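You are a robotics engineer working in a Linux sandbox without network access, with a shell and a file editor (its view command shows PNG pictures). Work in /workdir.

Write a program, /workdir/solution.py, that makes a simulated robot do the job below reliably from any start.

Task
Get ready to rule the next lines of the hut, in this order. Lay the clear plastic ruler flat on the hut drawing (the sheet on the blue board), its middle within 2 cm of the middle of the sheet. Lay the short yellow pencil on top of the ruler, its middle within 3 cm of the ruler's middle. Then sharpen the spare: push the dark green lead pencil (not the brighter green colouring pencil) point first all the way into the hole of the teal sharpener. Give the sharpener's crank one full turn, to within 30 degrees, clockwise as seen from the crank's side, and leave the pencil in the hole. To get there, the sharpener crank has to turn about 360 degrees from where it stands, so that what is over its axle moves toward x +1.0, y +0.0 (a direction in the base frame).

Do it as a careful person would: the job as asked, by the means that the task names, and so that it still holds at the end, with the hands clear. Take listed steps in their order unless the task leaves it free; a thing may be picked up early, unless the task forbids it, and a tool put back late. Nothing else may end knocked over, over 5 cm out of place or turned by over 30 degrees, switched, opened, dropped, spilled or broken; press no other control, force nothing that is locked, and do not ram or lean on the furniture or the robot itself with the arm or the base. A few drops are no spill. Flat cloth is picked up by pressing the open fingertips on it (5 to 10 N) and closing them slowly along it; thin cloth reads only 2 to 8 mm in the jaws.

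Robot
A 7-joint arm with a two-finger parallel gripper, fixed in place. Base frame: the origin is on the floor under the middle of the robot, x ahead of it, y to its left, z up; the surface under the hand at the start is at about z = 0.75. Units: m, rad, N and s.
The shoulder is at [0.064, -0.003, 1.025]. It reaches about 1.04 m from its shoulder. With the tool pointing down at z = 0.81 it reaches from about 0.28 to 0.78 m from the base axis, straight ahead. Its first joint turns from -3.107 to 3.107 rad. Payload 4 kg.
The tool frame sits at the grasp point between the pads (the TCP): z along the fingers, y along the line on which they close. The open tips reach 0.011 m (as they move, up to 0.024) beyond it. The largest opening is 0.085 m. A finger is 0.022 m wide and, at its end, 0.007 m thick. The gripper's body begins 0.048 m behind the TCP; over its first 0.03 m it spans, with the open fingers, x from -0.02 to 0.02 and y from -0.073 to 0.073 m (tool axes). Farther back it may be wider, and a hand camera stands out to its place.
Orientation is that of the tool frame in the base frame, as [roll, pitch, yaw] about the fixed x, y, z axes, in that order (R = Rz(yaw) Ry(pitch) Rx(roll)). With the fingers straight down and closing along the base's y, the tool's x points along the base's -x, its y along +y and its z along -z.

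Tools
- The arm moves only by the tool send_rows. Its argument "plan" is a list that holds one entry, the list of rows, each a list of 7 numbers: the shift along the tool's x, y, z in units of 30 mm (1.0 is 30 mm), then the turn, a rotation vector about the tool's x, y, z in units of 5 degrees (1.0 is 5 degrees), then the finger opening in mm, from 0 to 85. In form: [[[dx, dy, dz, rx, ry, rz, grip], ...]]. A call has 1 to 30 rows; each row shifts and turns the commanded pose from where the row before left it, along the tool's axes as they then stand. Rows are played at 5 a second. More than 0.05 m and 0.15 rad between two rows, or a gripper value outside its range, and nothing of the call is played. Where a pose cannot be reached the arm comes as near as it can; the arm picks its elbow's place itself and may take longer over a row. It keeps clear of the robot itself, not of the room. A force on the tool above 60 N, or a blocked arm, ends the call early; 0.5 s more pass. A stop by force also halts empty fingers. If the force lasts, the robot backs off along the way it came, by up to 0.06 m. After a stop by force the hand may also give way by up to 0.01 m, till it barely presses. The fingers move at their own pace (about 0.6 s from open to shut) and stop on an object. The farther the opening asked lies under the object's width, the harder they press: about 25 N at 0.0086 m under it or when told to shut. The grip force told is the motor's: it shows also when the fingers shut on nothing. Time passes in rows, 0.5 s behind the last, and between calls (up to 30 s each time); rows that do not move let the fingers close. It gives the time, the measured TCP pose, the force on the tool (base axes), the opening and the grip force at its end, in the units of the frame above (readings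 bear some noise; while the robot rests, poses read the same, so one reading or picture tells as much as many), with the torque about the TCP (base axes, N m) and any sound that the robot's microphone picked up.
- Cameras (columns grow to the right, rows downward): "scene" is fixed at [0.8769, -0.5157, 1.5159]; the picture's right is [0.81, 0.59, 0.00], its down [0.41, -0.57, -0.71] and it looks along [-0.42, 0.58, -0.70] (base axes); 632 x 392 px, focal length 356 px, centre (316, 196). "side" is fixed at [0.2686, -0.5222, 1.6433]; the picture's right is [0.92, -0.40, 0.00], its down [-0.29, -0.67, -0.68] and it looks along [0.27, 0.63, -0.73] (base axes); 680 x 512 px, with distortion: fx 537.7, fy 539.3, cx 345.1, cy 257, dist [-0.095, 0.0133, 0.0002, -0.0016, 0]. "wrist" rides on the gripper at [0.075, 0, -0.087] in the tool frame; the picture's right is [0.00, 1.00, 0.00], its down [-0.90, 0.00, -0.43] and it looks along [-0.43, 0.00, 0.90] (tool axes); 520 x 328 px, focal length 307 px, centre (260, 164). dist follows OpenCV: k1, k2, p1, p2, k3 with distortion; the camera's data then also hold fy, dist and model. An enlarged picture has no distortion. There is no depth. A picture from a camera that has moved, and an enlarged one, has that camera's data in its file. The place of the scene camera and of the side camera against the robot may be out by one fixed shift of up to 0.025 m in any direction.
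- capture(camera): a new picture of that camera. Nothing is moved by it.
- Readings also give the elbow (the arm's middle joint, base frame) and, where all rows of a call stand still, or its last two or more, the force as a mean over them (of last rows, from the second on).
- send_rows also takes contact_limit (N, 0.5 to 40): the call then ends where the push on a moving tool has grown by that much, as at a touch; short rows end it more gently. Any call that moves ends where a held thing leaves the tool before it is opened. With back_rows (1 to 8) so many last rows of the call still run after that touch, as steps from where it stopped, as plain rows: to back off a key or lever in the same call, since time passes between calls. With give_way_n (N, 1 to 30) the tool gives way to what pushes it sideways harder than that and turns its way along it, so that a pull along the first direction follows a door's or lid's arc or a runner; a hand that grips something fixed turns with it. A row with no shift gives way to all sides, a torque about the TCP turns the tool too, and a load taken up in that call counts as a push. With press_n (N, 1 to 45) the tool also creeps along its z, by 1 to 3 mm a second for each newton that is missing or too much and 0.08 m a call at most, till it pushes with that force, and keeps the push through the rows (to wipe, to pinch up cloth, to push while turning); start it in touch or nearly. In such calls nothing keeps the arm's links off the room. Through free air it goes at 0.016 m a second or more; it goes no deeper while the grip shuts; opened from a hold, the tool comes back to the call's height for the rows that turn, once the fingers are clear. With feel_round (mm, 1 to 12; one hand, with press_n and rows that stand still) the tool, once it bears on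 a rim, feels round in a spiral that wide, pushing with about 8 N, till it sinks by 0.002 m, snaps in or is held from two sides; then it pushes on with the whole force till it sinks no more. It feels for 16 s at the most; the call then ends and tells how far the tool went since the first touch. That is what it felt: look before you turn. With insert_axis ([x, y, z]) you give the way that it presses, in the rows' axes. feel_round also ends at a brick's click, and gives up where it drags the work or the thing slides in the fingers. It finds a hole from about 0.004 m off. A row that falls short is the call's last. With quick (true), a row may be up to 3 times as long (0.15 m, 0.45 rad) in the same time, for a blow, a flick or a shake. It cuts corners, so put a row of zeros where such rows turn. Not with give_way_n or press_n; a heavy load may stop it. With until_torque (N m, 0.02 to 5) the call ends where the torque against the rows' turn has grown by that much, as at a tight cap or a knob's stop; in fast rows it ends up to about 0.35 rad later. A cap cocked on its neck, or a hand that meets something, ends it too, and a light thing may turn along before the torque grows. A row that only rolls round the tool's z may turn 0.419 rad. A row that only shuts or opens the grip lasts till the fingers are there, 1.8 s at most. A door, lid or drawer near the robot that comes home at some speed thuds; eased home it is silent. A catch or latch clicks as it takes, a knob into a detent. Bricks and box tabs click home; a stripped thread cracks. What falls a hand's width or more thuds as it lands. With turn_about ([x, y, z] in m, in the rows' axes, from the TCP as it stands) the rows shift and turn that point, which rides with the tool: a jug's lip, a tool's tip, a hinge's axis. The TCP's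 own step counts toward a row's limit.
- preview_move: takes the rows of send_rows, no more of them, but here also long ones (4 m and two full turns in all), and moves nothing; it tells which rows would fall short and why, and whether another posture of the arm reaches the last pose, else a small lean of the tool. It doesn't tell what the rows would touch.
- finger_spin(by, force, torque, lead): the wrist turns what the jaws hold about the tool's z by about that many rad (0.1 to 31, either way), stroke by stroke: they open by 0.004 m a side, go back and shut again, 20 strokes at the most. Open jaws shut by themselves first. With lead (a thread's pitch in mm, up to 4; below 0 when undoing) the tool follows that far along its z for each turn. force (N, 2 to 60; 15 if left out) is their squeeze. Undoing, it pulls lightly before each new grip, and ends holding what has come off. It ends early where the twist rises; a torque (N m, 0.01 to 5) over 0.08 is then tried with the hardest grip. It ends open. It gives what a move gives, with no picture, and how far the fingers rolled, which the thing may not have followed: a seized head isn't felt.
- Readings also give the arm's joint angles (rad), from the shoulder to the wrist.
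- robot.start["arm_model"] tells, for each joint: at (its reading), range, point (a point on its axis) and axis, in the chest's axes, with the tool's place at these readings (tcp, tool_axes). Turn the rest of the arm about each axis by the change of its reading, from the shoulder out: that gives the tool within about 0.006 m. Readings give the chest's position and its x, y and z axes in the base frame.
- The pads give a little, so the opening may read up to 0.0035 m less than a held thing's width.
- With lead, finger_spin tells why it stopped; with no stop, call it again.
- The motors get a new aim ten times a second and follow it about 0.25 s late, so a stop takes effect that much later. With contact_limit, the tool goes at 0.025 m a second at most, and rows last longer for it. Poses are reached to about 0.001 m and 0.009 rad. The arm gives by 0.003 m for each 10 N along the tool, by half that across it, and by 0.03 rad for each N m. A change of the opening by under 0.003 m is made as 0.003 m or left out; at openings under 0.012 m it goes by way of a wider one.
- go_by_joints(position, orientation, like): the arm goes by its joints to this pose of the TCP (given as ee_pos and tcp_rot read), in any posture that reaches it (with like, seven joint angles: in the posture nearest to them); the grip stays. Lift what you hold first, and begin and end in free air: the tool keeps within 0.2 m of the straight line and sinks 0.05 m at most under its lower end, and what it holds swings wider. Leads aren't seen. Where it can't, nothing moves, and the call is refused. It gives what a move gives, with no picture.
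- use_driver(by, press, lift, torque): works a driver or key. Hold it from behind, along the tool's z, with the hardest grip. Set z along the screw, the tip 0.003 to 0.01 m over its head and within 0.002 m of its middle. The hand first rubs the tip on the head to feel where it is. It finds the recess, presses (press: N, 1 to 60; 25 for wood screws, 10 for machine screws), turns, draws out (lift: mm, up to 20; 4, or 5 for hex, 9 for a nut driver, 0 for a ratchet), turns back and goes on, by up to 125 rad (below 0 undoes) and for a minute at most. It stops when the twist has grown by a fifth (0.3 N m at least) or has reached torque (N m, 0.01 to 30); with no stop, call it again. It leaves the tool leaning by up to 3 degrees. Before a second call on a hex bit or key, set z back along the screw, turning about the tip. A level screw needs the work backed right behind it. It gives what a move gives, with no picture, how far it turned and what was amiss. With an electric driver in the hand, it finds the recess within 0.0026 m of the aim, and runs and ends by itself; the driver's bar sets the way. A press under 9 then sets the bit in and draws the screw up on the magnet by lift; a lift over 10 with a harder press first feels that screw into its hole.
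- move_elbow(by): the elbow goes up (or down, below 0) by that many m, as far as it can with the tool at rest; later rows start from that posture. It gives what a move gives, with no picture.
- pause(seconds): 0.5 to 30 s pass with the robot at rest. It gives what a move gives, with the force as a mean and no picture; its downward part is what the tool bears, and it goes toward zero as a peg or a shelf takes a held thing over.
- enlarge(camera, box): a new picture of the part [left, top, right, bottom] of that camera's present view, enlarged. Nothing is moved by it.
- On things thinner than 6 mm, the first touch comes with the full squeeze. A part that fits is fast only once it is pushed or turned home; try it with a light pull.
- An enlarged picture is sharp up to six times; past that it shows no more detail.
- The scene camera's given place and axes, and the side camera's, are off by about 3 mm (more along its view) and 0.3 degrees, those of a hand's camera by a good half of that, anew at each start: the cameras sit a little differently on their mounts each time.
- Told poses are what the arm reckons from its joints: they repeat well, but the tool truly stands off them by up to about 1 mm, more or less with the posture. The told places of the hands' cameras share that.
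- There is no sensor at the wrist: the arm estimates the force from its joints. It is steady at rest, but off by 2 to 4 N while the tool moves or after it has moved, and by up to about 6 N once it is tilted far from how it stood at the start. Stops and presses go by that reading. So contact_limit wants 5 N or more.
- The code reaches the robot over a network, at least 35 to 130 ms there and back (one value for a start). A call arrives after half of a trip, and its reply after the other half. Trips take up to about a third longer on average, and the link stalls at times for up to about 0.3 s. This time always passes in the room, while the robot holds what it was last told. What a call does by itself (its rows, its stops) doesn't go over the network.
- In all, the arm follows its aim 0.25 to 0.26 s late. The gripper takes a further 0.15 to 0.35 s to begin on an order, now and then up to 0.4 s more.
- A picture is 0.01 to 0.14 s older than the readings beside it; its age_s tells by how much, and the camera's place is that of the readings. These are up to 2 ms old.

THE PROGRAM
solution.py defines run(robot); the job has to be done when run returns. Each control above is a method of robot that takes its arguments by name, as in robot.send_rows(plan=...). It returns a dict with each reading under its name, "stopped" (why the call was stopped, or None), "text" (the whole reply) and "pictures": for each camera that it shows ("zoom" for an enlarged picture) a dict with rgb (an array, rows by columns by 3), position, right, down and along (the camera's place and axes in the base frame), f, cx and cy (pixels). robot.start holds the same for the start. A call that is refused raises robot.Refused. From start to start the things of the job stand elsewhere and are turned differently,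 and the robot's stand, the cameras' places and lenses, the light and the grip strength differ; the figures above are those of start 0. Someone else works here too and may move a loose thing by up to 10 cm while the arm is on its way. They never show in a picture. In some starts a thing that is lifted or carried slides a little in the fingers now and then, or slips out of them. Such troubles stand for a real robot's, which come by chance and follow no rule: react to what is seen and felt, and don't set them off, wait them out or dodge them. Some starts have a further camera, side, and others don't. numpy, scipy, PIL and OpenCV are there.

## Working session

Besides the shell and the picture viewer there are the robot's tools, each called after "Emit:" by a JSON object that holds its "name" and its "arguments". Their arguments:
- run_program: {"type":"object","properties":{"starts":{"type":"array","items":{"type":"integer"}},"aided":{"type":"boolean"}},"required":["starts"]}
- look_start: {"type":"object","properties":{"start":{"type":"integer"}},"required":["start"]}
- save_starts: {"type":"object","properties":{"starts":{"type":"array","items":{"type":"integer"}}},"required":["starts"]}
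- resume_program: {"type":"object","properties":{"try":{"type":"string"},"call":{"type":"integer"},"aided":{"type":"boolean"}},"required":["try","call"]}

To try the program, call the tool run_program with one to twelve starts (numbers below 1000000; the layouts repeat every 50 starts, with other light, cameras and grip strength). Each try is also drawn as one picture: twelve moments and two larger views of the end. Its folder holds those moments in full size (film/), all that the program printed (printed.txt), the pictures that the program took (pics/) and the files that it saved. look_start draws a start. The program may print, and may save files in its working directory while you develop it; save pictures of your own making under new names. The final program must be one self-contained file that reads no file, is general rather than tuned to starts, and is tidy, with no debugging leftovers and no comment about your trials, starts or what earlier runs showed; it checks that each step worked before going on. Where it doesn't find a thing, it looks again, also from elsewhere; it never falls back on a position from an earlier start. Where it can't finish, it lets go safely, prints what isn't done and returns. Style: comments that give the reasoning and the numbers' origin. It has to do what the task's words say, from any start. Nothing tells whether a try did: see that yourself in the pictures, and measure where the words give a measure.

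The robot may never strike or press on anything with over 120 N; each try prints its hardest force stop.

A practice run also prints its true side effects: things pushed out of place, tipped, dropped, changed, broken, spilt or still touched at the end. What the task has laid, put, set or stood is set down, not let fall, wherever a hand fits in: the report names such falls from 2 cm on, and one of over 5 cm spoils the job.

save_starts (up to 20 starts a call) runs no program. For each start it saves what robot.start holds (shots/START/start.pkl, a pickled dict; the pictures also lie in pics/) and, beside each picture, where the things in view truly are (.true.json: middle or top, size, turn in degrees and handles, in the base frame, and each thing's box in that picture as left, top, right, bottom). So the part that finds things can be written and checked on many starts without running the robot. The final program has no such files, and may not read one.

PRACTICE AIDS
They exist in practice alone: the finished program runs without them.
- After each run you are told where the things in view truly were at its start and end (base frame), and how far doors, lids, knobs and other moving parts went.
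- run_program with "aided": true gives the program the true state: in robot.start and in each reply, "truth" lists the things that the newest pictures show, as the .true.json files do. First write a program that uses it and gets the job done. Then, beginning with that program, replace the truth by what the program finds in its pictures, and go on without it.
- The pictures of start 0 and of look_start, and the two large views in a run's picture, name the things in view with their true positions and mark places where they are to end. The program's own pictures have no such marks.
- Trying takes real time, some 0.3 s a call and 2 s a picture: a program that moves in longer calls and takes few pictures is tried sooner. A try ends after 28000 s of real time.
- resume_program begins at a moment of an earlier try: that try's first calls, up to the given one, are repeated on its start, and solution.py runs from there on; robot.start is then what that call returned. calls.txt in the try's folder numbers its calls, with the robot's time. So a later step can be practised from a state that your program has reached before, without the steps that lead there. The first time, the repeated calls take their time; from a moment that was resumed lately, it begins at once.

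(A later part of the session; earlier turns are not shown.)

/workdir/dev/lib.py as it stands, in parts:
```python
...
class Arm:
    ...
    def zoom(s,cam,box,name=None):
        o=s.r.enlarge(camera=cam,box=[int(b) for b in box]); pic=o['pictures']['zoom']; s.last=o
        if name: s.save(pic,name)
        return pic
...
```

```bash
cd /workdir; ls runs/044_start903945/pics/*zoom.png | head -45 | tr '\n' ' '; cat mont.py; cat dev/seq.py
```

```text
runs/044_start903945/pics/004_zoom.png runs/044_start903945/pics/006_zoom.png runs/044_start903945/pics/009_zoom.png runs/044_start903945/pics/011_zoom.png runs/044_start903945/pics/013_zoom.png runs/044_start903945/pics/016_zoom.png runs/044_start903945/pics/018_zoom.png runs/044_start903945/pics/021_zoom.png runs/044_start903945/pics/023_zoom.png runs/044_start903945/pics/025_zoom.png runs/044_start903945/pics/028_zoom.png runs/044_start903945/pics/031_zoom.png runs/044_start903945/pics/033_zoom.png runs/044_start903945/pics/036_zoom.png runs/044_start903945/pics/039_zoom.png runs/044_start903945/pics/042_zoom.png runs/044_start903945/pics/046_zoom.png runs/044_start903945/pics/053_zoom.png runs/044_start903945/pics/057_zoom.png runs/044_start903945/pics/075_zoom.png runs/044_start903945/pics/077_zoom.png runs/044_start903945/pics/080_zoom.png runs/044_start903945/pics/083_zoom.png runs/044_start903945/pics/098_zoom.png runs/044_start903945/pics/102_zoom.png runs/044_start903945/pics/122_zoom.png runs/044_start903945/pics/124_zoom.png runs/044_start903945/pics/127_zoom.png runs/044_start903945/pics/134_zoom.png runs/044_start903945/pics/139_zoom.png runs/044_start903945/pics/146_zoom.png runs/044_start903945/pics/154_zoom.png runs/044_start903945/pics/157_zoom.png runs/044_start903945/pics/175_zoom.png runs/044_start903945/pics/177_zoom.png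 runs/044_start903945/pics/179_zoom.png runs/044_start903945/pics/182_zoom.png runs/044_start903945/pics/184_zoom.png runs/044_start903945/pics/186_zoom.png runs/044_start903945/pics/188_zoom.png runs/044_start903945/pics/190_zoom.png runs/044_start903945/pics/193_zoom.png runs/044_start903945/pics/195_zoom.png runs/044_start903945/pics/197_zoom.png runs/044_start903945/pics/199_zoom.png import sys,pickle,cv2,numpy as np
cam=sys.argv[1]; ss=[int(x) for x in sys.argv[2].split(',')]; cols=int(sys.argv[3]) if len(sys.argv)>3 else 3
ims=[]
for s in ss:
    d=pickle.load(open(f'shots/{s}/start.pkl','rb'))
    if cam not in d['pictures']: continue
    im=d['pictures'][cam]['rgb'][:,:,::-1].copy()
    cv2.putText(im,str(s),(5,25),0,0.8,(0,255,255),2); ims.append(im)
h=max(i.shape[0] for i in ims);w=max(i.shape[1] for i in ims)
rows=(len(ims)+cols-1)//cols
M=np.zeros((rows*h,cols*w,3),np.uint8)
for k,i in enumerate(ims): M[k//cols*h:k//cols*h+i.shape[0],k%cols*w:k%cols*w+i.shape[1]]=i
cv2.imwrite('/tmp/m.png',M)
import glob,json,sys,re
for r in sys.argv[1:]:
    calls=[l.split()[-1] for l in open(r+'/calls.txt') if re.match(r'\d+ ',l)]
    js=sorted(glob.glob(r+'/pics/*zoom*.json')); out=[]; k=0; n=0
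    for c in calls:
        if c=='enlarge':
            d=json.load(open(js[k])); k+=1; z=d['position'][2]
            if k>15: out.append(f"{n}{'_' if z<0.96 else '^'}")
            n=0
        else: n+=1
    print(r[9:].ljust(12),' '.join(out))
```

```bash
cd /workdir; python - <<'E'
import cv2,numpy as np
ims=[]
for n in ['075','077','080','083','098','102','122','124','127']:
    im=cv2.imread(f'runs/044_start903945/pics/{n}_zoom.png')
    im=cv2.resize(im,(640,int(im.shape[0]*640/im.shape[1])))
    cv2.putText(im,n,(5,25),0,0.8,(0,255,255),2); ims.append(im)
h=max(i.shape[0] for i in ims);w=640;cols=3
rows=(len(ims)+cols-1)//cols
M=np.zeros((rows*h,cols*w,3),np.uint8)
for k,i in enumerate(ims): M[k//cols*h:k//cols*h+i.shape[0],k%cols*w:k%cols*w+i.shape[1]]=i
cv2.imwrite('/tmp/m.png',M)
E
```

```text
(no output)
```

View /tmp/m.png

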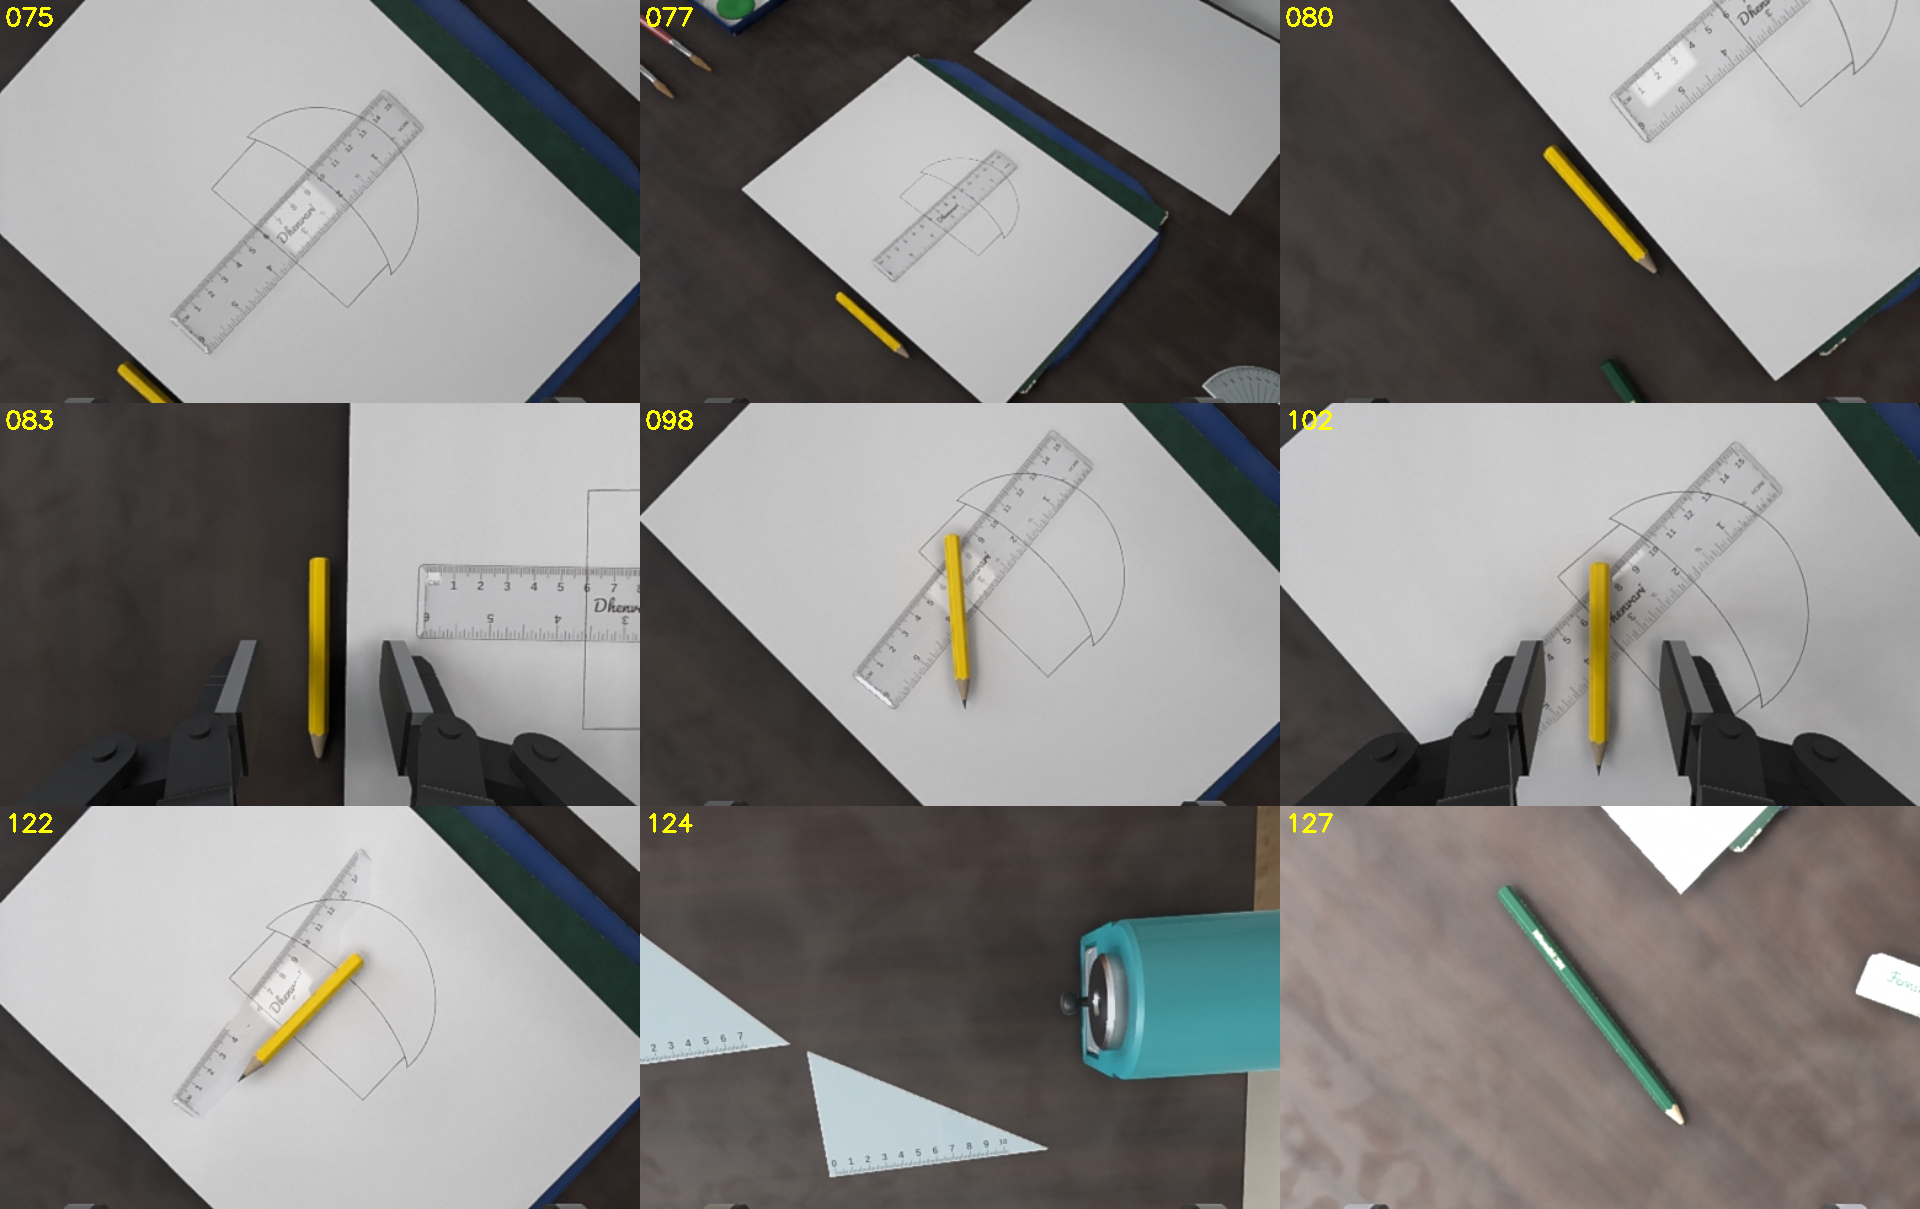

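```bash
cd /workdir; cp solution.py /tmp/solution_keep.py; cat > solution.py <<'E'
import numpy as np, cv2
def run(robot):
    s=robot.start
    print({k:s[k] for k in ('time_s','ee_pos','tcp_rot','contact_force','width','finger_force','stopped') if k in s})
    print(s.get('text','')[:600])
    for cam in ('wrist','scene'):
        r=robot.capture(camera=cam)
        for t in r.get('truth',[]) if isinstance(r.get('truth'),list) else [r.get('truth')]:
            tt=str(t)
            if 'ruler' in tt[:60] or 'yellow' in tt[:60] or 'hut' in tt[:60]: print(cam,tt[:400])
    robot.enlarge(camera='wrist',box=[0,0,520,328])
E
```

```text
(no output)
```

Emit:
{"name": "resume_program", "arguments": {"try": "044_start903945", "call": 72, "aided": true}}

```text
start 903945: the program ran to its end; ended at 125 s after 3 calls; force stops 0; side effects: none; picture: runs/045_start903945/film.png
truly, at the start (base frame, m): clear ruler middle [0.337, 0.278, 0.751], turned 0.0 degrees; green writing pad top [0.66, 0.548, 0.763], turned -90.0 degrees; short yellow pencil middle [0.527, 0.525, 0.754], turned -90.0 degrees; green soft lead pencil middle [0.466, 0.394, 0.754], turned -98.0 degrees; hole of the pencil sharpener top [0.65, -0.146, 0.824], turned -90.0 degrees; sharpener crank middle [0.65, -0.197, 0.8], turned to 0.0 degrees (shut 0.0, open 360.0); shavings drawer middle [0.65, -0.136, 0.768], slid to 0.0 (shut 0.0, open 0.05); long set square middle [0.599, -0.016, 0.751], turned -86.0 degrees
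truly, at the end (base frame, m): clear ruler middle [0.637, 0.566, 0.764], turned 5.0 degrees; green writing pad top [0.66, 0.548, 0.763], turned -90.0 degrees; short yellow pencil middle [0.614, 0.553, 0.768], turned -131.0 degrees; green soft lead pencil middle [0.466, 0.394, 0.754], turned -98.0 degrees; hole of the pencil sharpener top [0.65, -0.146, 0.824], turned -90.0 degrees; sharpener crank middle [0.65, -0.197, 0.8], turned to 0.0 degrees (shut 0.0, open 360.0); drawing of the hut middle [0.641, 0.552, 0.763], its own corners [[0.744, 0.402, 0.763], [0.748, 0.699, 0.763], [0.538, 0.702, 0.763], [0.534, 0.405, 0.763]], 100% lying open; green writing pad middle [0.66, 0.548, 0.761], turned 93.0 degrees; blue lap board middle [0.668, 0.549, 0.755], turned 91.0 degrees; white eraser middle [0.58, 0.295, 0.756], turned -65.0 degrees; blank sheet of paper middle [0.915, 0.52, 0.75], its own corners [[0.806, 0.666, 0.75], [0.814, 0.369, 0.75], [1.024, 0.374, 0.75], [1.016, 0.671, 0.75]], 100% lying open; protractor middle [0.686, 0.247, 0.751], turned -98.0 degrees; dish of green paint middle [0.89, 0.765, 0.759], turned -90.0 degrees; dish of red paint middle [0.85, 0.825, 0.759], turned -90.0 degrees; art brush middle [0.605, 0.95, 0.755], turned -88.0 degrees; art brush middle [0.565, 0.95, 0.755], turned -91.0 degrees
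truly, parts that move: sharpener crank turns from 0 (shut) to 360 (open) degrees: 0 at the start, 0 to 0 on the way, 0 at the end; shavings drawer slides from 0 (shut) to 50 (open) mm: 0 at the start, 0 to 0 on the way, 0 at the end; ink pad lid turns from 0 (shut) to 170 (open) degrees: 170 at the start, 170 to 170 on the way, 170 at the end; lamp shade turns from -50 (shut) to 50 (open) degrees: -0 at the start, -0 to -0 on the way, -0 at the end
{'time_s': 124.6, 'ee_pos': [0.6212, 0.5579, 0.8113], 'tcp_rot': [3.138, -0.384, 0.62], 'contact_force': [-1.0, 1.3, 1.6], 'width': 0.0, 'finger_force': 16.6, 'stopped': 'stopped in row 13: the held thing left the tool; the commanded pose is now the measured one'}
time_s: 124.6
ee_pos: [0.6212, 0.5579, 0.8113]
tcp_rot: [3.138, -0.384, 0.62]
contact_force: [-1.0, 1.3, 1.6]
ft_torque: [-0.26, 0.08, -0.06]
width: 0.0
finger_force: 16.6
joint angles: [0.778, 1.136, -0.096, 0.777, 0.211, 0.86, -0.291]
elbow: [0.3351, 0.264, 1.2021]
joints allow a turn about the tool's z of: [3.142, -3.665]
chest position: [0.0001, 0.0002, 1.0248]
chest axes: [[1.0, -0.0001, 0.0], [0.0001, 1.0, 0.0], [0.0, 0.0, 1.0]]
stopped in row 13: the held thing left the tool; the commanded pose is now the measured one
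wrist {'name': 'clear ruler', 'centre': [0.637, 0.566, 0.764], 'size': [0.157, 0.028, 0.002], 'yaw': 5.0, 'tilt': 1, 'foot_top_z': [0.763, 0.765]}
wrist {'name': 'short yellow pencil', 'centre': [0.614, 0.553, 0.768], 'size': [0.086, 0.008, 0.007], 'yaw': -131.0, 'tilt': 1, 'foot_top_z': [0.764, 0.772]}
wrist {'name': 'drawing of the hut', 'centre': [0.641, 0.552, 0.763], 'corners': [[0.744, 0.402, 0.763], [0.748, 0.699, 0.763], [0.538, 0.702, 0.763], [0.534, 0.405, 0.763]], 'top_z': 0.763, 'own_corners': [[0.744, 0.402, 0.763], [0.748, 0.699, 0.763], [0.538, 0.702, 0.763], [0.534, 0.405, 0.763]], 'lies_open': 1.0}
scene {'name': 'clear ruler', 'centre': [0.637, 0.566, 0.764], 'size': [0.157, 0.028, 0.002], 'yaw': 5.0, 'tilt': 1, 'foot_top_z': [0.763, 0.765]}
scene {'name': 'short yellow pencil', 'centre': [0.614, 0.553, 0.768], 'size': [0.086, 0.008, 0.007], 'yaw': -131.0, 'tilt': 1, 'foot_top_z': [0.764, 0.772]}
scene {'name': 'drawing of the hut', 'centre': [0.641, 0.552, 0.763], 'corners': [[0.744, 0.402, 0.763], [0.748, 0.699, 0.763], [0.538, 0.702, 0.763], [0.534, 0.405, 0.763]], 'top_z': 0.763, 'own_corners': [[0.744, 0.402, 0.763], [0.748, 0.699, 0.763], [0.538, 0.702, 0.763], [0.534, 0.405, 0.763]], 'lies_open': 1.0}
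```

Emit:
{"name": "resume_program", "arguments": {"try": "044_start903945", "call": 71, "aided": true}}

```text
start 903945: the program ran to its end; ended at 122 s after 3 calls; force stops 0; side effects: pencil is still touched; picture: runs/046_start903945/film.png
truly, at the start (base frame, m): clear ruler middle [0.337, 0.278, 0.751], turned 0.0 degrees; green writing pad top [0.66, 0.548, 0.763], turned -90.0 degrees; short yellow pencil middle [0.527, 0.525, 0.754], turned -90.0 degrees; green soft lead pencil middle [0.466, 0.394, 0.754], turned -98.0 degrees; hole of the pencil sharpener top [0.65, -0.146, 0.824], turned -90.0 degrees; sharpener crank middle [0.65, -0.197, 0.8], turned to 0.0 degrees (shut 0.0, open 360.0); shavings drawer middle [0.65, -0.136, 0.768], slid to 0.0 (shut 0.0, open 0.05); long set square middle [0.599, -0.016, 0.751], turned -86.0 degrees
truly, at the end (base frame, m): clear ruler middle [0.638, 0.567, 0.764], turned 6.0 degrees; green writing pad top [0.66, 0.548, 0.763], turned -90.0 degrees; short yellow pencil middle [0.527, 0.525, 0.787], turned -90.0 degrees; green soft lead pencil middle [0.466, 0.394, 0.754], turned -98.0 degrees; hole of the pencil sharpener top [0.65, -0.146, 0.824], turned -90.0 degrees; sharpener crank middle [0.65, -0.197, 0.8], turned to 0.0 degrees (shut 0.0, open 360.0); drawing of the hut middle [0.641, 0.552, 0.763], its own corners [[0.744, 0.402, 0.763], [0.748, 0.699, 0.763], [0.538, 0.702, 0.763], [0.534, 0.405, 0.763]], 100% lying open; green writing pad middle [0.66, 0.548, 0.761], turned 93.0 degrees; blue lap board middle [0.668, 0.549, 0.755], turned 91.0 degrees; white eraser middle [0.58, 0.295, 0.756], turned -65.0 degrees; protractor middle [0.686, 0.247, 0.751],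 turned -98.0 degrees; blank sheet of paper middle [0.915, 0.52, 0.75], its own corners [[0.806, 0.666, 0.75], [0.814, 0.369, 0.75], [1.024, 0.374, 0.75], [1.016, 0.671, 0.75]], 100% lying open; art brush middle [0.565, 0.95, 0.755], turned -91.0 degrees; even-sided set square middle [0.683, 0.114, 0.751], turned -86.0 degrees; art brush middle [0.605, 0.95, 0.755], turned -88.0 degrees; dish of green paint middle [0.89, 0.765, 0.759], turned -90.0 degrees
truly, parts that move: sharpener crank turns from 0 (shut) to 360 (open) degrees: 0 at the start, 0 to 0 on the way, 0 at the end; shavings drawer slides from 0 (shut) to 50 (open) mm: 0 at the start, 0 to 0 on the way, 0 at the end; ink pad lid turns from 0 (shut) to 170 (open) degrees: 170 at the start, 170 to 170 on the way, 170 at the end; lamp shade turns from -50 (shut) to 50 (open) degrees: -0 at the start, -0 to -0 on the way, -0 at the end
{'time_s': 121.8, 'ee_pos': [0.5271, 0.522, 0.8109], 'tcp_rot': [-3.14, -0.388, 1.566], 'contact_force': [0.8, 0.7, 0.8], 'width': 0.0079, 'finger_force': 20.2, 'stopped': None}
time_s: 121.8
ee_pos: [0.5271, 0.522, 0.8109]
tcp_rot: [-3.14, -0.388, 1.566]
contact_force: [0.8, 0.7, 0.8]
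ft_torque: [-0.08, 0.22, -0.18]
width: 0.0079
finger_force: 20.2
joint angles: [0.466, 1.058, -0.572, 1.121, 0.283, 0.789, 0.686]
elbow: [0.3891, 0.158, 1.2351]
joints allow a turn about the tool's z of: [4.363, -2.793]
chest position: [0.0001, 0.0002, 1.0248]
chest axes: [[1.0, 0.0, 0.0], [0.0, 1.0, 0.0], [0.0, 0.0, 1.0]]
wrist {'name': 'clear ruler', 'centre': [0.638, 0.567, 0.764], 'size': [0.157, 0.028, 0.002], 'yaw': 6.0, 'tilt': 0, 'foot_top_z': [0.763, 0.765]}
wrist {'name': 'short yellow pencil', 'centre': [0.527, 0.525, 0.788], 'size': [0.086, 0.008, 0.007], 'yaw': -90.0, 'tilt': 0, 'foot_top_z': [0.784, 0.791]}
wrist {'name': 'drawing of the hut', 'centre': [0.641, 0.552, 0.763], 'corners': [[0.744, 0.402, 0.763], [0.748, 0.699, 0.763], [0.538, 0.702, 0.763], [0.534, 0.405, 0.763]], 'top_z': 0.763, 'own_corners': [[0.744, 0.402, 0.763], [0.748, 0.699, 0.763], [0.538, 0.702, 0.763], [0.534, 0.405, 0.763]], 'lies_open': 1.0}
scene {'name': 'clear ruler', 'centre': [0.638, 0.567, 0.764], 'size': [0.157, 0.028, 0.002], 'yaw': 6.0, 'tilt': 0, 'foot_top_z': [0.763, 0.765]}
scene {'name': 'short yellow pencil', 'centre': [0.527, 0.525, 0.788], 'size': [0.086, 0.008, 0.007], 'yaw': -90.0, 'tilt': 0, 'foot_top_z': [0.784, 0.791]}
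scene {'name': 'drawing of the hut', 'centre': [0.641, 0.552, 0.763], 'corners': [[0.744, 0.402, 0.763], [0.748, 0.699, 0.763], [0.538, 0.702, 0.763], [0.534, 0.405, 0.763]], 'top_z': 0.763, 'own_corners': [[0.744, 0.402, 0.763], [0.748, 0.699, 0.763], [0.538, 0.702, 0.763], [0.534, 0.405, 0.763]], 'lies_open': 1.0}
```

```bash
cd /workdir; ls shots | tr '\n' ' '; python - <<'E'
import json,glob,numpy as np
for s in sorted(int(d.split('/')[-1]) for d in glob.glob('shots/*')):
    T={}
    for f in glob.glob(f'shots/{s}/**/*.true.json',recursive=True):
        d=json.load(open(f))
        for t in (d if isinstance(d,list) else d.get('things',[])):
            T[t['name']]=t
    a=T.get('drawing of the hut'); b=T.get('green writing pad'); c=T.get('blue lap board')
    g=lambda t: t and (t.get('centre') or t.get('top') or t.get('middle'))
    if a and b: print(s,g(a),g(b),g(c),np.round(1000*(np.array(g(a))-g(b))[:2]),b.get('yaw'))
    else: print(s,list(T)[:5])
E
```

```text
0 1 10 11 12 13 14 15 16 17 18 19 2 20 21 22 23 24 25 26 27 28 29 3 30 31 32 33 34 35 36 37 38 39 4 40 41 42 43 44 45 46 47 48 49 5 6 7 8 9 0 ['clear ruler', 'green writing pad', 'short yellow pencil', 'green soft lead pencil', 'hole of the pencil sharpener']
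1 ['clear ruler', 'green writing pad', 'short yellow pencil', 'green soft lead pencil', 'hole of the pencil sharpener']
2 ['clear ruler', 'green writing pad', 'short yellow pencil', 'green soft lead pencil', 'hole of the pencil sharpener']
3 ['clear ruler', 'green writing pad', 'short yellow pencil', 'green soft lead pencil', 'hole of the pencil sharpener']
4 ['clear ruler', 'green writing pad', 'short yellow pencil', 'green soft lead pencil', 'hole of the pencil sharpener']
5 ['clear ruler', 'green writing pad', 'short yellow pencil', 'green soft lead pencil', 'hole of the pencil sharpener']
6 ['clear ruler', 'green writing pad', 'short yellow pencil', 'green soft lead pencil', 'hole of the pencil sharpener']
7 ['clear ruler', 'green writing pad', 'short yellow pencil', 'green soft lead pencil', 'hole of the pencil sharpener']
8 ['clear ruler', 'green writing pad', 'short yellow pencil', 'green soft lead pencil', 'hole of the pencil sharpener']
9 ['clear ruler', 'green writing pad', 'short yellow pencil', 'green soft lead pencil', 'hole of the pencil sharpener']
10 ['clear ruler', 'green writing pad', 'short yellow pencil', 'green soft lead pencil', 'hole of the pencil sharpener']
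11 ['clear ruler', 'green writing pad', 'short yellow pencil', 'green soft lead pencil', 'hole of the pencil sharpener']
12 ['clear ruler', 'green writing pad', 'short yellow pencil', 'green soft lead pencil', 'hole of the pencil sharpener']
13 ['clear ruler', 'green writing pad', 'short yellow pencil', 'green soft lead pencil', 'hole of the pencil sharpener']
14 ['clear ruler', 'green writing pad', 'short yellow pencil', 'green soft lead pencil', 'hole of the pencil sharpener']
15 ['clear ruler', 'green writing pad', 'short yellow pencil', 'green soft lead pencil', 'hole of the pencil sharpener']
16 ['clear ruler', 'green writing pad', 'short yellow pencil', 'green soft lead pencil', 'hole of the pencil sharpener']
17 ['clear ruler', 'green writing pad', 'short yellow pencil', 'green soft lead pencil', 'hole of the pencil sharpener']
18 ['clear ruler', 'green writing pad', 'short yellow pencil', 'green soft lead pencil', 'hole of the pencil sharpener']
19 ['clear ruler', 'green writing pad', 'short yellow pencil', 'green soft lead pencil', 'hole of the pencil sharpener']
20 ['clear ruler', 'green writing pad', 'short yellow pencil', 'green soft lead pencil', 'hole of the pencil sharpener']
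21 ['clear ruler', 'green writing pad', 'short yellow pencil', 'green soft lead pencil', 'hole of the pencil sharpener']
22 ['clear ruler', 'green writing pad', 'short yellow pencil', 'green soft lead pencil', 'hole of the pencil sharpener']
23 [0.655, 0.55, 0.763] [0.66, 0.548, 0.761] None [-5.  2.] 93.0
24 ['clear ruler', 'green writing pad', 'short yellow pencil', 'green soft lead pencil', 'hole of the pencil sharpener']
25 ['clear ruler', 'green writing pad', 'short yellow pencil', 'green soft lead pencil', 'hole of the pencil sharpener']
26 ['clear ruler', 'green writing pad', 'short yellow pencil', 'green soft lead pencil', 'hole of the pencil sharpener']
27 ['clear ruler', 'green writing pad', 'short yellow pencil', 'green soft lead pencil', 'hole of the pencil sharpener']
28 [0.605, 0.4, 0.763] [0.61, 0.398, 0.761] [0.618, 0.399, 0.755] [-5.  2.] 93.0
29 ['clear ruler', 'green writing pad', 'short yellow pencil', 'green soft lead pencil', 'hole of the pencil sharpener']
30 ['clear ruler', 'green writing pad', 'short yellow pencil', 'green soft lead pencil', 'hole of the pencil sharpener']
31 ['clear ruler', 'green writing pad', 'short yellow pencil', 'green soft lead pencil', 'hole of the pencil sharpener']
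32 ['clear ruler', 'green writing pad', 'short yellow pencil', 'green soft lead pencil', 'hole of the pencil sharpener']
33 ['clear ruler', 'green writing pad', 'short yellow pencil', 'green soft lead pencil', 'hole of the pencil sharpener']
34 ['clear ruler', 'green writing pad', 'short yellow pencil', 'green soft lead pencil', 'hole of the pencil sharpener']
35 ['clear ruler', 'green writing pad', 'short yellow pencil', 'green soft lead pencil', 'hole of the pencil sharpener']
36 ['clear ruler', 'green writing pad', 'short yellow pencil', 'green soft lead pencil', 'hole of the pencil sharpener']
37 ['clear ruler', 'green writing pad', 'short yellow pencil', 'green soft lead pencil', 'hole of the pencil sharpener']
38 ['clear ruler', 'green writing pad', 'short yellow pencil', 'green soft lead pencil', 'hole of the pencil sharpener']
39 ['clear ruler', 'green writing pad', 'short yellow pencil', 'green soft lead pencil', 'hole of the pencil sharpener']
40 ['clear ruler', 'green writing pad', 'short yellow pencil', 'green soft lead pencil', 'hole of the pencil sharpener']
41 ['clear ruler', 'green writing pad', 'short yellow pencil', 'green soft lead pencil', 'hole of the pencil sharpener']
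42 ['clear ruler', 'green writing pad', 'short yellow pencil', 'green soft lead pencil', 'hole of the pencil sharpener']
43 ['clear ruler', 'green writing pad', 'short yellow pencil', 'green soft lead pencil', 'hole of the pencil sharpener']
44 ['clear ruler', 'green writing pad', 'short yellow pencil', 'green soft lead pencil', 'hole of the pencil sharpener']
45 ['clear ruler', 'green writing pad', 'short yellow pencil', 'green soft lead pencil', 'hole of the pencil sharpener']
46 ['clear ruler', 'green writing pad', 'short yellow pencil', 'green soft lead pencil', 'hole of the pencil sharpener']
47 ['clear ruler', 'green writing pad', 'short yellow pencil', 'green soft lead pencil', 'hole of the pencil sharpener']
48 ['clear ruler', 'green writing pad', 'short yellow pencil', 'green soft lead pencil', 'hole of the pencil sharpener']
49 [0.605, 0.5, 0.763] [0.61, 0.498, 0.761] [0.618, 0.499, 0.755] [-5.  2.] 93.0
```

```bash
cd /workdir; cat > solution.py <<'E'
def run(robot):
    s=robot.start
    print({k:s[k] for k in ('time_s','ee_pos','tcp_rot','contact_force','width','stopped') if k in s})
    robot.enlarge(camera='wrist',box=[0,0,520,328])
E
```

```text
(no output)
```

Emit:
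{"name": "resume_program", "arguments": {"try": "044_start903945", "call": 65}}

```text
start 903945: the program ran to its end; ended at 114 s after 1 calls; force stops 0; side effects: none; picture: runs/047_start903945/film.png
truly, at the start (base frame, m): clear ruler middle [0.337, 0.278, 0.751], turned 0.0 degrees; green writing pad top [0.66, 0.548, 0.763], turned -90.0 degrees; short yellow pencil middle [0.527, 0.525, 0.754], turned -90.0 degrees; green soft lead pencil middle [0.466, 0.394, 0.754], turned -98.0 degrees; hole of the pencil sharpener top [0.65, -0.146, 0.824], turned -90.0 degrees; sharpener crank middle [0.65, -0.197, 0.8], turned to 0.0 degrees (shut 0.0, open 360.0); shavings drawer middle [0.65, -0.136, 0.768], slid to 0.0 (shut 0.0, open 0.05); long set square middle [0.599, -0.016, 0.751], turned -86.0 degrees
truly, at the end (base frame, m): clear ruler middle [0.642, 0.55, 0.764], turned -1.0 degrees; green writing pad top [0.66, 0.548, 0.763], turned -90.0 degrees; short yellow pencil middle [0.527, 0.525, 0.754], turned -90.0 degrees; green soft lead pencil middle [0.466, 0.394, 0.754], turned -98.0 degrees; hole of the pencil sharpener top [0.65, -0.146, 0.824], turned -90.0 degrees; sharpener crank middle [0.65, -0.197, 0.8], turned to 0.0 degrees (shut 0.0, open 360.0); drawing of the hut middle [0.643, 0.553, 0.763], its own corners [[0.747, 0.404, 0.763], [0.748, 0.701, 0.763], [0.538, 0.702, 0.763], [0.537, 0.405, 0.763]], 100% lying open; green writing pad middle [0.66, 0.548, 0.761], turned 93.0 degrees; blue lap board middle [0.668, 0.549, 0.755], turned 91.0 degrees; white eraser middle [0.58, 0.295, 0.756], turned -65.0 degrees; protractor middle [0.686, 0.247, 0.751], turned -98.0 degrees; blank sheet of paper middle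 [0.915, 0.52, 0.75], its own corners [[0.806, 0.666, 0.75], [0.814, 0.369, 0.75], [1.024, 0.374, 0.75], [1.016, 0.671, 0.75]], 100% lying open; even-sided set square middle [0.683, 0.114, 0.751], turned -86.0 degrees; art brush middle [0.565, 0.95, 0.755], turned -91.0 degrees; art brush middle [0.605, 0.95, 0.755], turned -88.0 degrees; dish of green paint middle [0.89, 0.765, 0.759], turned -90.0 degrees
truly, parts that move: sharpener crank turns from 0 (shut) to 360 (open) degrees: 0 at the start, 0 to 0 on the way, 0 at the end; shavings drawer slides from 0 (shut) to 50 (open) mm: 0 at the start, 0 to 0 on the way, 0 at the end; ink pad lid turns from 0 (shut) to 170 (open) degrees: 170 at the start, 170 to 170 on the way, 170 at the end; lamp shade turns from -50 (shut) to 50 (open) degrees: -0 at the start, -0 to -0 on the way, -0 at the end
{'time_s': 114.1, 'ee_pos': [0.5282, 0.5218, 0.7969], 'tcp_rot': [3.138, -0.381, 1.578], 'contact_force': [0.2, 1.3, 1.1], 'width': 0.0396, 'stopped': None}
```

Emit:
{"name": "resume_program", "arguments": {"try": "044_start903945", "call": 54}}

```text
start 903945: the program ran to its end; ended at 98 s after 1 calls; force stops 0; side effects: ruler is still touched; picture: runs/048_start903945/film.png
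truly, at the start (base frame, m): clear ruler middle [0.337, 0.278, 0.751], turned 0.0 degrees; green writing pad top [0.66, 0.548, 0.763], turned -90.0 degrees; short yellow pencil middle [0.527, 0.525, 0.754], turned -90.0 degrees; green soft lead pencil middle [0.466, 0.394, 0.754], turned -98.0 degrees; hole of the pencil sharpener top [0.65, -0.146, 0.824], turned -90.0 degrees; sharpener crank middle [0.65, -0.197, 0.8], turned to 0.0 degrees (shut 0.0, open 360.0); shavings drawer middle [0.65, -0.136, 0.768], slid to 0.0 (shut 0.0, open 0.05); long set square middle [0.599, -0.016, 0.751], turned -86.0 degrees
truly, at the end (base frame, m): clear ruler middle [0.655, 0.548, 0.774], turned 0.0 degrees; green writing pad top [0.66, 0.548, 0.763], turned -90.0 degrees; short yellow pencil middle [0.527, 0.525, 0.754], turned -90.0 degrees; green soft lead pencil middle [0.466, 0.394, 0.754], turned -98.0 degrees; hole of the pencil sharpener top [0.65, -0.146, 0.824], turned -90.0 degrees; sharpener crank middle [0.65, -0.197, 0.8], turned to 0.0 degrees (shut 0.0, open 360.0); drawing of the hut middle [0.655, 0.55, 0.763], its own corners [[0.761, 0.402, 0.763], [0.76, 0.699, 0.763], [0.55, 0.698, 0.763], [0.551, 0.402, 0.763]], 100% lying open; green writing pad middle [0.66, 0.548, 0.761], turned 93.0 degrees; blue lap board middle [0.668, 0.549, 0.755], turned 91.0 degrees; white eraser middle [0.58, 0.295, 0.756], turned -65.0 degrees; protractor middle [0.686, 0.247, 0.751], turned -98.0 degrees; blank sheet of paper middle [0.915, 0.52, 0.75], its own corners [[0.806, 0.666, 0.75], [0.814, 0.369, 0.75], [1.024, 0.374, 0.75], [1.016, 0.671, 0.75]], 100% lying open; dish of green paint middle [0.89, 0.765, 0.759], turned -90.0 degrees; dish of red paint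 middle [0.85, 0.825, 0.759], turned -90.0 degrees; art brush middle [0.605, 0.95, 0.755], turned -88.0 degrees; art brush middle [0.565, 0.95, 0.755], turned -91.0 degrees
truly, parts that move: sharpener crank turns from 0 (shut) to 360 (open) degrees: 0 at the start, 0 to 0 on the way, 0 at the end; shavings drawer slides from 0 (shut) to 50 (open) mm: 0 at the start, 0 to 0 on the way, 0 at the end; ink pad lid turns from 0 (shut) to 170 (open) degrees: 170 at the start, 170 to 170 on the way, 170 at the end; lamp shade turns from -50 (shut) to 50 (open) degrees: -0 at the start, -0 to -0 on the way, -0 at the end
{'time_s': 97.5, 'ee_pos': [0.5876, 0.5478, 0.7903], 'tcp_rot': [3.134, -0.244, 0.0], 'contact_force': [0.4, -0.5, 2.7], 'width': 0.0275, 'stopped': None}
```

Emit:
{"name": "resume_program", "arguments": {"try": "044_start903945", "call": 55}}

```text
start 903945: the program ran to its end; ended at 99 s after 1 calls; force stops 0; side effects: none; picture: runs/049_start903945/film.png
truly, at the start (base frame, m): clear ruler middle [0.337, 0.278, 0.751], turned 0.0 degrees; green writing pad top [0.66, 0.548, 0.763], turned -90.0 degrees; short yellow pencil middle [0.527, 0.525, 0.754], turned -90.0 degrees; green soft lead pencil middle [0.466, 0.394, 0.754], turned -98.0 degrees; hole of the pencil sharpener top [0.65, -0.146, 0.824], turned -90.0 degrees; sharpener crank middle [0.65, -0.197, 0.8], turned to 0.0 degrees (shut 0.0, open 360.0); shavings drawer middle [0.65, -0.136, 0.768], slid to 0.0 (shut 0.0, open 0.05); long set square middle [0.599, -0.016, 0.751], turned -86.0 degrees
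truly, at the end (base frame, m): clear ruler middle [0.642, 0.55, 0.764], turned -1.0 degrees; green writing pad top [0.66, 0.548, 0.763], turned -90.0 degrees; short yellow pencil middle [0.527, 0.525, 0.754], turned -90.0 degrees; green soft lead pencil middle [0.466, 0.394, 0.754], turned -98.0 degrees; hole of the pencil sharpener top [0.65, -0.146, 0.824], turned -90.0 degrees; sharpener crank middle [0.65, -0.197, 0.8], turned to 0.0 degrees (shut 0.0, open 360.0); drawing of the hut middle [0.643, 0.553, 0.763], its own corners [[0.747, 0.404, 0.763], [0.748, 0.701, 0.763], [0.538, 0.702, 0.763], [0.537, 0.405, 0.763]], 100% lying open; green writing pad middle [0.66, 0.548, 0.761], turned 93.0 degrees; blue lap board middle [0.668, 0.549, 0.755], turned 91.0 degrees; white eraser middle [0.58, 0.295, 0.756], turned -65.0 degrees; protractor middle [0.686, 0.247, 0.751], turned -98.0 degrees; blank sheet of paper middle [0.915, 0.52, 0.75], its own corners [[0.806, 0.666, 0.75], [0.814, 0.369, 0.75], [1.024, 0.374, 0.75], [1.016, 0.671, 0.75]], 100% lying open; dish of green paint middle [0.89, 0.765, 0.759], turned -90.0 degrees; dish of red paint middle [0.85, 0.825, 0.759], turned -90.0 degrees; art brush middle [0.605, 0.95, 0.755], turned -88.0 degrees; art brush middle [0.565, 0.95, 0.755], turned -91.0 degrees
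truly, parts that move: sharpener crank turns from 0 (shut) to 360 (open) degrees: 0 at the start, 0 to 0 on the way, 0 at the end; shavings drawer slides from 0 (shut) to 50 (open) mm: 0 at the start, 0 to 0 on the way, 0 at the end
{'time_s': 98.7, 'ee_pos': [0.5871, 0.5477, 0.7902], 'tcp_rot': [3.141, -0.244, -0.002], 'contact_force': [0.8, -0.9, 1.8], 'width': 0.0356, 'stopped': None}
```

Emit:
{"name": "resume_program", "arguments": {"try": "044_start903945", "call": 56}}

```text
start 903945: the program ran to its end; ended at 101 s after 1 calls; force stops 0; side effects: none; picture: runs/050_start903945/film.png
truly, at the start (base frame, m): clear ruler middle [0.337, 0.278, 0.751], turned 0.0 degrees; green writing pad top [0.66, 0.548, 0.763], turned -90.0 degrees; short yellow pencil middle [0.527, 0.525, 0.754], turned -90.0 degrees; green soft lead pencil middle [0.466, 0.394, 0.754], turned -98.0 degrees; hole of the pencil sharpener top [0.65, -0.146, 0.824], turned -90.0 degrees; sharpener crank middle [0.65, -0.197, 0.8], turned to 0.0 degrees (shut 0.0, open 360.0); shavings drawer middle [0.65, -0.136, 0.768], slid to 0.0 (shut 0.0, open 0.05); long set square middle [0.599, -0.016, 0.751], turned -86.0 degrees
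truly, at the end (base frame, m): clear ruler middle [0.642, 0.55, 0.764], turned -1.0 degrees; green writing pad top [0.66, 0.548, 0.763], turned -90.0 degrees; short yellow pencil middle [0.527, 0.525, 0.754], turned -90.0 degrees; green soft lead pencil middle [0.466, 0.394, 0.754], turned -98.0 degrees; hole of the pencil sharpener top [0.65, -0.146, 0.824], turned -90.0 degrees; sharpener crank middle [0.65, -0.197, 0.8], turned to 0.0 degrees (shut 0.0, open 360.0); drawing of the hut middle [0.643, 0.553, 0.763], its own corners [[0.747, 0.404, 0.763], [0.748, 0.701, 0.763], [0.538, 0.702, 0.763], [0.537, 0.405, 0.763]], 100% lying open; green writing pad middle [0.66, 0.548, 0.761], turned 93.0 degrees; blue lap board middle [0.668, 0.549, 0.755], turned 91.0 degrees; white eraser middle [0.58, 0.295, 0.756], turned -65.0 degrees; protractor middle [0.686, 0.247, 0.751], turned -98.0 degrees; blank sheet of paper middle [0.915, 0.52, 0.75], its own corners [[0.806, 0.666, 0.75], [0.814, 0.369, 0.75], [1.024, 0.374, 0.75], [1.016, 0.671, 0.75]], 100% lying open; dish of green paint middle [0.89, 0.765, 0.759], turned -90.0 degrees; dish of red paint middle [0.85, 0.825, 0.759], turned -90.0 degrees; art brush middle [0.605, 0.95, 0.755], turned -88.0 degrees; art brush middle [0.565, 0.95, 0.755], turned -91.0 degrees
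truly, parts that move: sharpener crank turns from 0 (shut) to 360 (open) degrees: 0 at the start, 0 to 0 on the way, 0 at the end; shavings drawer slides from 0 (shut) to 50 (open) mm: 0 at the start, 0 to 0 on the way, 0 at the end
{'time_s': 100.8, 'ee_pos': [0.588, 0.5469, 0.814], 'tcp_rot': [3.141, -0.244, -0.002], 'contact_force': [0.3, 1.5, 1.1], 'width': 0.0356, 'stopped': None}
```

Emit:
{"name": "resume_program", "arguments": {"try": "044_start903945", "call": 57}}

```text
start 903945: the program ran to its end; ended at 102 s after 1 calls; force stops 0; side effects: none; picture: runs/051_start903945/film.png
truly, at the start (base frame, m): clear ruler middle [0.337, 0.278, 0.751], turned 0.0 degrees; green writing pad top [0.66, 0.548, 0.763], turned -90.0 degrees; short yellow pencil middle [0.527, 0.525, 0.754], turned -90.0 degrees; green soft lead pencil middle [0.466, 0.394, 0.754], turned -98.0 degrees; hole of the pencil sharpener top [0.65, -0.146, 0.824], turned -90.0 degrees; sharpener crank middle [0.65, -0.197, 0.8], turned to 0.0 degrees (shut 0.0, open 360.0); shavings drawer middle [0.65, -0.136, 0.768], slid to 0.0 (shut 0.0, open 0.05); long set square middle [0.599, -0.016, 0.751], turned -86.0 degrees
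truly, at the end (base frame, m): clear ruler middle [0.642, 0.55, 0.764], turned -1.0 degrees; green writing pad top [0.66, 0.548, 0.763], turned -90.0 degrees; short yellow pencil middle [0.527, 0.525, 0.754], turned -90.0 degrees; green soft lead pencil middle [0.466, 0.394, 0.754], turned -98.0 degrees; hole of the pencil sharpener top [0.65, -0.146, 0.824], turned -90.0 degrees; sharpener crank middle [0.65, -0.197, 0.8], turned to 0.0 degrees (shut 0.0, open 360.0); drawing of the hut middle [0.643, 0.553, 0.763], its own corners [[0.747, 0.404, 0.763], [0.748, 0.701, 0.763], [0.538, 0.702, 0.763], [0.537, 0.405, 0.763]], 100% lying open; green writing pad middle [0.66, 0.548, 0.761], turned 93.0 degrees; white eraser middle [0.58, 0.295, 0.756], turned -65.0 degrees; blue lap board middle [0.668, 0.549, 0.755], turned 91.0 degrees; protractor middle [0.686, 0.247, 0.751], turned -98.0 degrees; even-sided set square middle [0.683, 0.114, 0.751], turned -86.0 degrees; red coloured pencil middle [0.785, 0.169, 0.758], turned 89.0 degrees; blank sheet of paper middle [0.915, 0.52, 0.75], its own corners [[0.806, 0.666, 0.75], [0.814, 0.369, 0.75], [1.024, 0.374, 0.75], [1.016, 0.671, 0.75]], 100% lying open; orange coloured pencil middle [0.804, 0.162, 0.758], turned 90.0 degrees; green coloured pencil middle [0.823, 0.166, 0.758], turned 91.0 degrees
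truly, parts that move: sharpener crank turns from 0 (shut) to 360 (open) degrees: 0 at the start, 0 to 0 on the way, 0 at the end; shavings drawer slides from 0 (shut) to 50 (open) mm: 0 at the start, 0 to 0 on the way, 0 at the end
{'time_s': 102.4, 'ee_pos': [0.5035, 0.4609, 0.8347], 'tcp_rot': [-3.138, -0.248, -0.003], 'contact_force': [0.8, 1.0, 1.6], 'width': 0.0851, 'stopped': None}
```

```bash
cd /workdir; ls runs/048_start903945/pics runs/049_start903945/pics runs/048_start903945/film; python - <<'E'
import cv2,numpy as np,glob
ims=[]
for r in ['048','049','050']:
    f=sorted(glob.glob(f'runs/{r}_start903945/pics/*zoom.png'))[-1]
    im=cv2.imread(f); print(im.shape)
    im=cv2.resize(im,(900,int(im.shape[0]*900/im.shape[1])))
    cv2.putText(im,r,(5,25),0,0.8,(0,255,255),2); ims.append(im)
ims.append(np.zeros_like(ims[0]))
cv2.imwrite('/tmp/m.png',np.vstack([np.hstack(ims[:2]),np.hstack(ims[2:])]))
E
cat src/z_spy.py; cat br.py
```

```text
runs/048_start903945/film:
00_0s.png
01_8s.png
02_19s.png
03_26s.png
04_39s.png
05_49s.png
06_60s.png
07_65s.png
08_78s.png
09_84s.png
10_97s.png
11_98s.png

runs/048_start903945/pics:
071_zoom.json
071_zoom.png

runs/049_start903945/pics:
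073_zoom.json
073_zoom.png
(328, 520, 3)
(328, 520, 3)
(328, 520, 3)


# ======== development wrapper
import pickle, time, functools
np.set_printoptions(precision=4,suppress=True,linewidth=200)
def log(*a):
    with open('log.txt','a') as f: print(*a,file=f)
class Spy:
    def __init__(s,robot):
        s.r=robot; s.start=robot.start; s.Refused=robot.Refused; s.n=0; s.truth={}; s.o=robot.start; s.see(robot.start)
    def see(s,o):
        for t in o.get('truth') or []:
            if 'pad' in t['name'] and 'top' in t or sum(x['name']==t['name'] for x in o['truth'])>1+('pad' in t['name']) or 'brush' in t['name']: continue
            n=t['name']; v=(t.get('centre',t.get('top')),t.get('yaw'),t.get('tilt'),t.get('angle',t.get('value')))
            if n in s.truth and s.truth[n][0]!=v:
                R=Rotation.from_euler('xyz',s.o['tcp_rot']).as_matrix()
                log('      >>',n[:14],v,'in tool',(R.T@(np.array(v[0])-s.o['ee_pos'])*1000).round(1))
            s.truth[n]=(v,t)
    def __getattr__(s,name):
        def call(**k):
            s.n+=1
            try: o=getattr(s.r,name)(**k)
            except s.Refused as e: log('TROUBLE refused',name,e); raise
            if name=='enlarge':
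                d=dict(o['pictures']['zoom']); d['ee']=(np.array(s.o['ee_pos']),Rotation.from_euler('xyz',s.o['tcp_rot']).as_matrix()); d['w']=s.o['width']; d['truth']=o.get('truth'); d['err']=JOB.arm.camera_error
                pickle.dump(d,open(f'p{s.n:03d}.pkl','wb')); log(f'  {s.n} pic')
            else:
                s.o=o
                log(f"  {s.n} {o['time_s']:.0f}s",name[:4],len(k['plan'][0]) if 'plan' in k else '',*[f'{a[:5]}={b}' for a,b in k.items() if a!='plan' and name=='send_rows'],np.array(o['ee_pos']),'F',np.round(o['contact_force']).astype(int),'w',round(o['width']*1000,1),'q',np.round(o['joint angles'],1),(o['stopped'] or '')[:60],*[x[:12] for x in o if 'reach' in x])
            s.see(o); return o
        return call
def traced(cls,name,show=None):
    f=getattr(cls,name)
    @functools.wraps(f)
    def g(self,*a,**k):
        if not show: log('*',name)
        r=f(self,*a,**k)
        if show: log('=',name,show(self,a,r))
        return r
    setattr(cls,name,g)
def show_find(job,a,r):
    key={'ruler':'clear ruler','yellow pencil':'short yellow','green pencil':'green soft','sheet':'writing pad'}.get(a[0]); o=f'{a[0]} {r.middle} {np.degrees(r.heading):.1f} doubt {r.doubt:.2f}'
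    for n,(v,t) in job.arm.robot.truth.items():
        if key and key in n: o+=f' err {(offset_from(r,np.array(v[0]))*1000).round(1)} {np.degrees(wrap(r.heading-radians(v[1] or 0),np.pi)):.1f}'
    return o
for n in ('get_bearings','survey','measure_sharpener','lay_ruler','slide_ruler','carry_ruler','lay_yellow','take_pencil','insert_green','turn_crank','let_go'): traced(Job,n)
traced(Job,'find',show_find); traced(Job,'front_end',lambda j,a,r:r*1000); traced(Job,'green_outside',lambda j,a,r:r); traced(Arm,'feel',lambda j,a,r:round(r*1000,1)); traced(Job,'confirm',lambda j,a,r:a[1])
traced(Job,'measure_sharpener',lambda j,a,r:(j.sharpener,j.arm.camera_error,j.edge)); traced(Job,'turn_crank',lambda j,a,r:np.degrees([j.crank_start,j.cranked]))
_mr=match_ruler
def match_ruler(*a):
    r=_mr(*a)
    if len(a[3])==1: log('= low ruler score',r)
    return r
def _ti(self,*a): log('TROUBLE',*a); Exception.__init__(self,*a)
Trouble.__init__=_ti
_init=Job.__init__
def _i(self,robot):
    global JOB; JOB=self; _init(self,robot)
Job.__init__=_i
_run=run
def run(robot):
    try: _run(Spy(robot))
    except Exception:
        import traceback; log(traceback.format_exc()); raise
"""compact story of runs"""
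import sys,re
for r in sys.argv[1:]:
    out=[]; n='0'
    for l in open(r+'/log.txt'):
        m=re.match(r'  (\d+) ',l)
        if m: n=m[1]
        l=l.strip()
        if l.startswith('* '):
            k=l[2:]
            if k in('survey','slide_ruler','carry_ruler','shift_ruler','take_pencil','turn_crank','measure_sharpener'): out.append(k.split('_')[0])
        elif l.startswith('TROUBLE'): out.append(f'!!{n}:{l[8:40]}')
        elif l.startswith('= find'):
            m=re.search(r'= find (\w+).*doubt (\S+)(?: err \[(.*)\] (\S+))?',l); 
            e=[float(x) for x in m[3].split()] if m[3] else [0,0]
            bad=float(m[2])>0.8 or (m[1]!='sheet' and (abs(e[1])>2.5 or abs(e[0])>(8 if m[1]=='yellow' else 3.5)))
            out.append(m[1][:2]+(f'@{n}({m[2]} {e})' if bad else ''))
        elif l.startswith('= green_out'): out.append('out='+(f'{float(l.split()[-1])*1000:.0f}' if 'None' not in l else f'None@{n}'))
        elif 'Traceback' in l: out.append('CRASH')
        elif m and re.search(r'stopped',l) and 'conta=' not in l: out.append(f'STOP{n}:'+l[l.index('stopped')+11:][:34])
        elif m and 'reach' in l: out.append(f'reach{n}')
    print(r[5:],' '.join(out))
```

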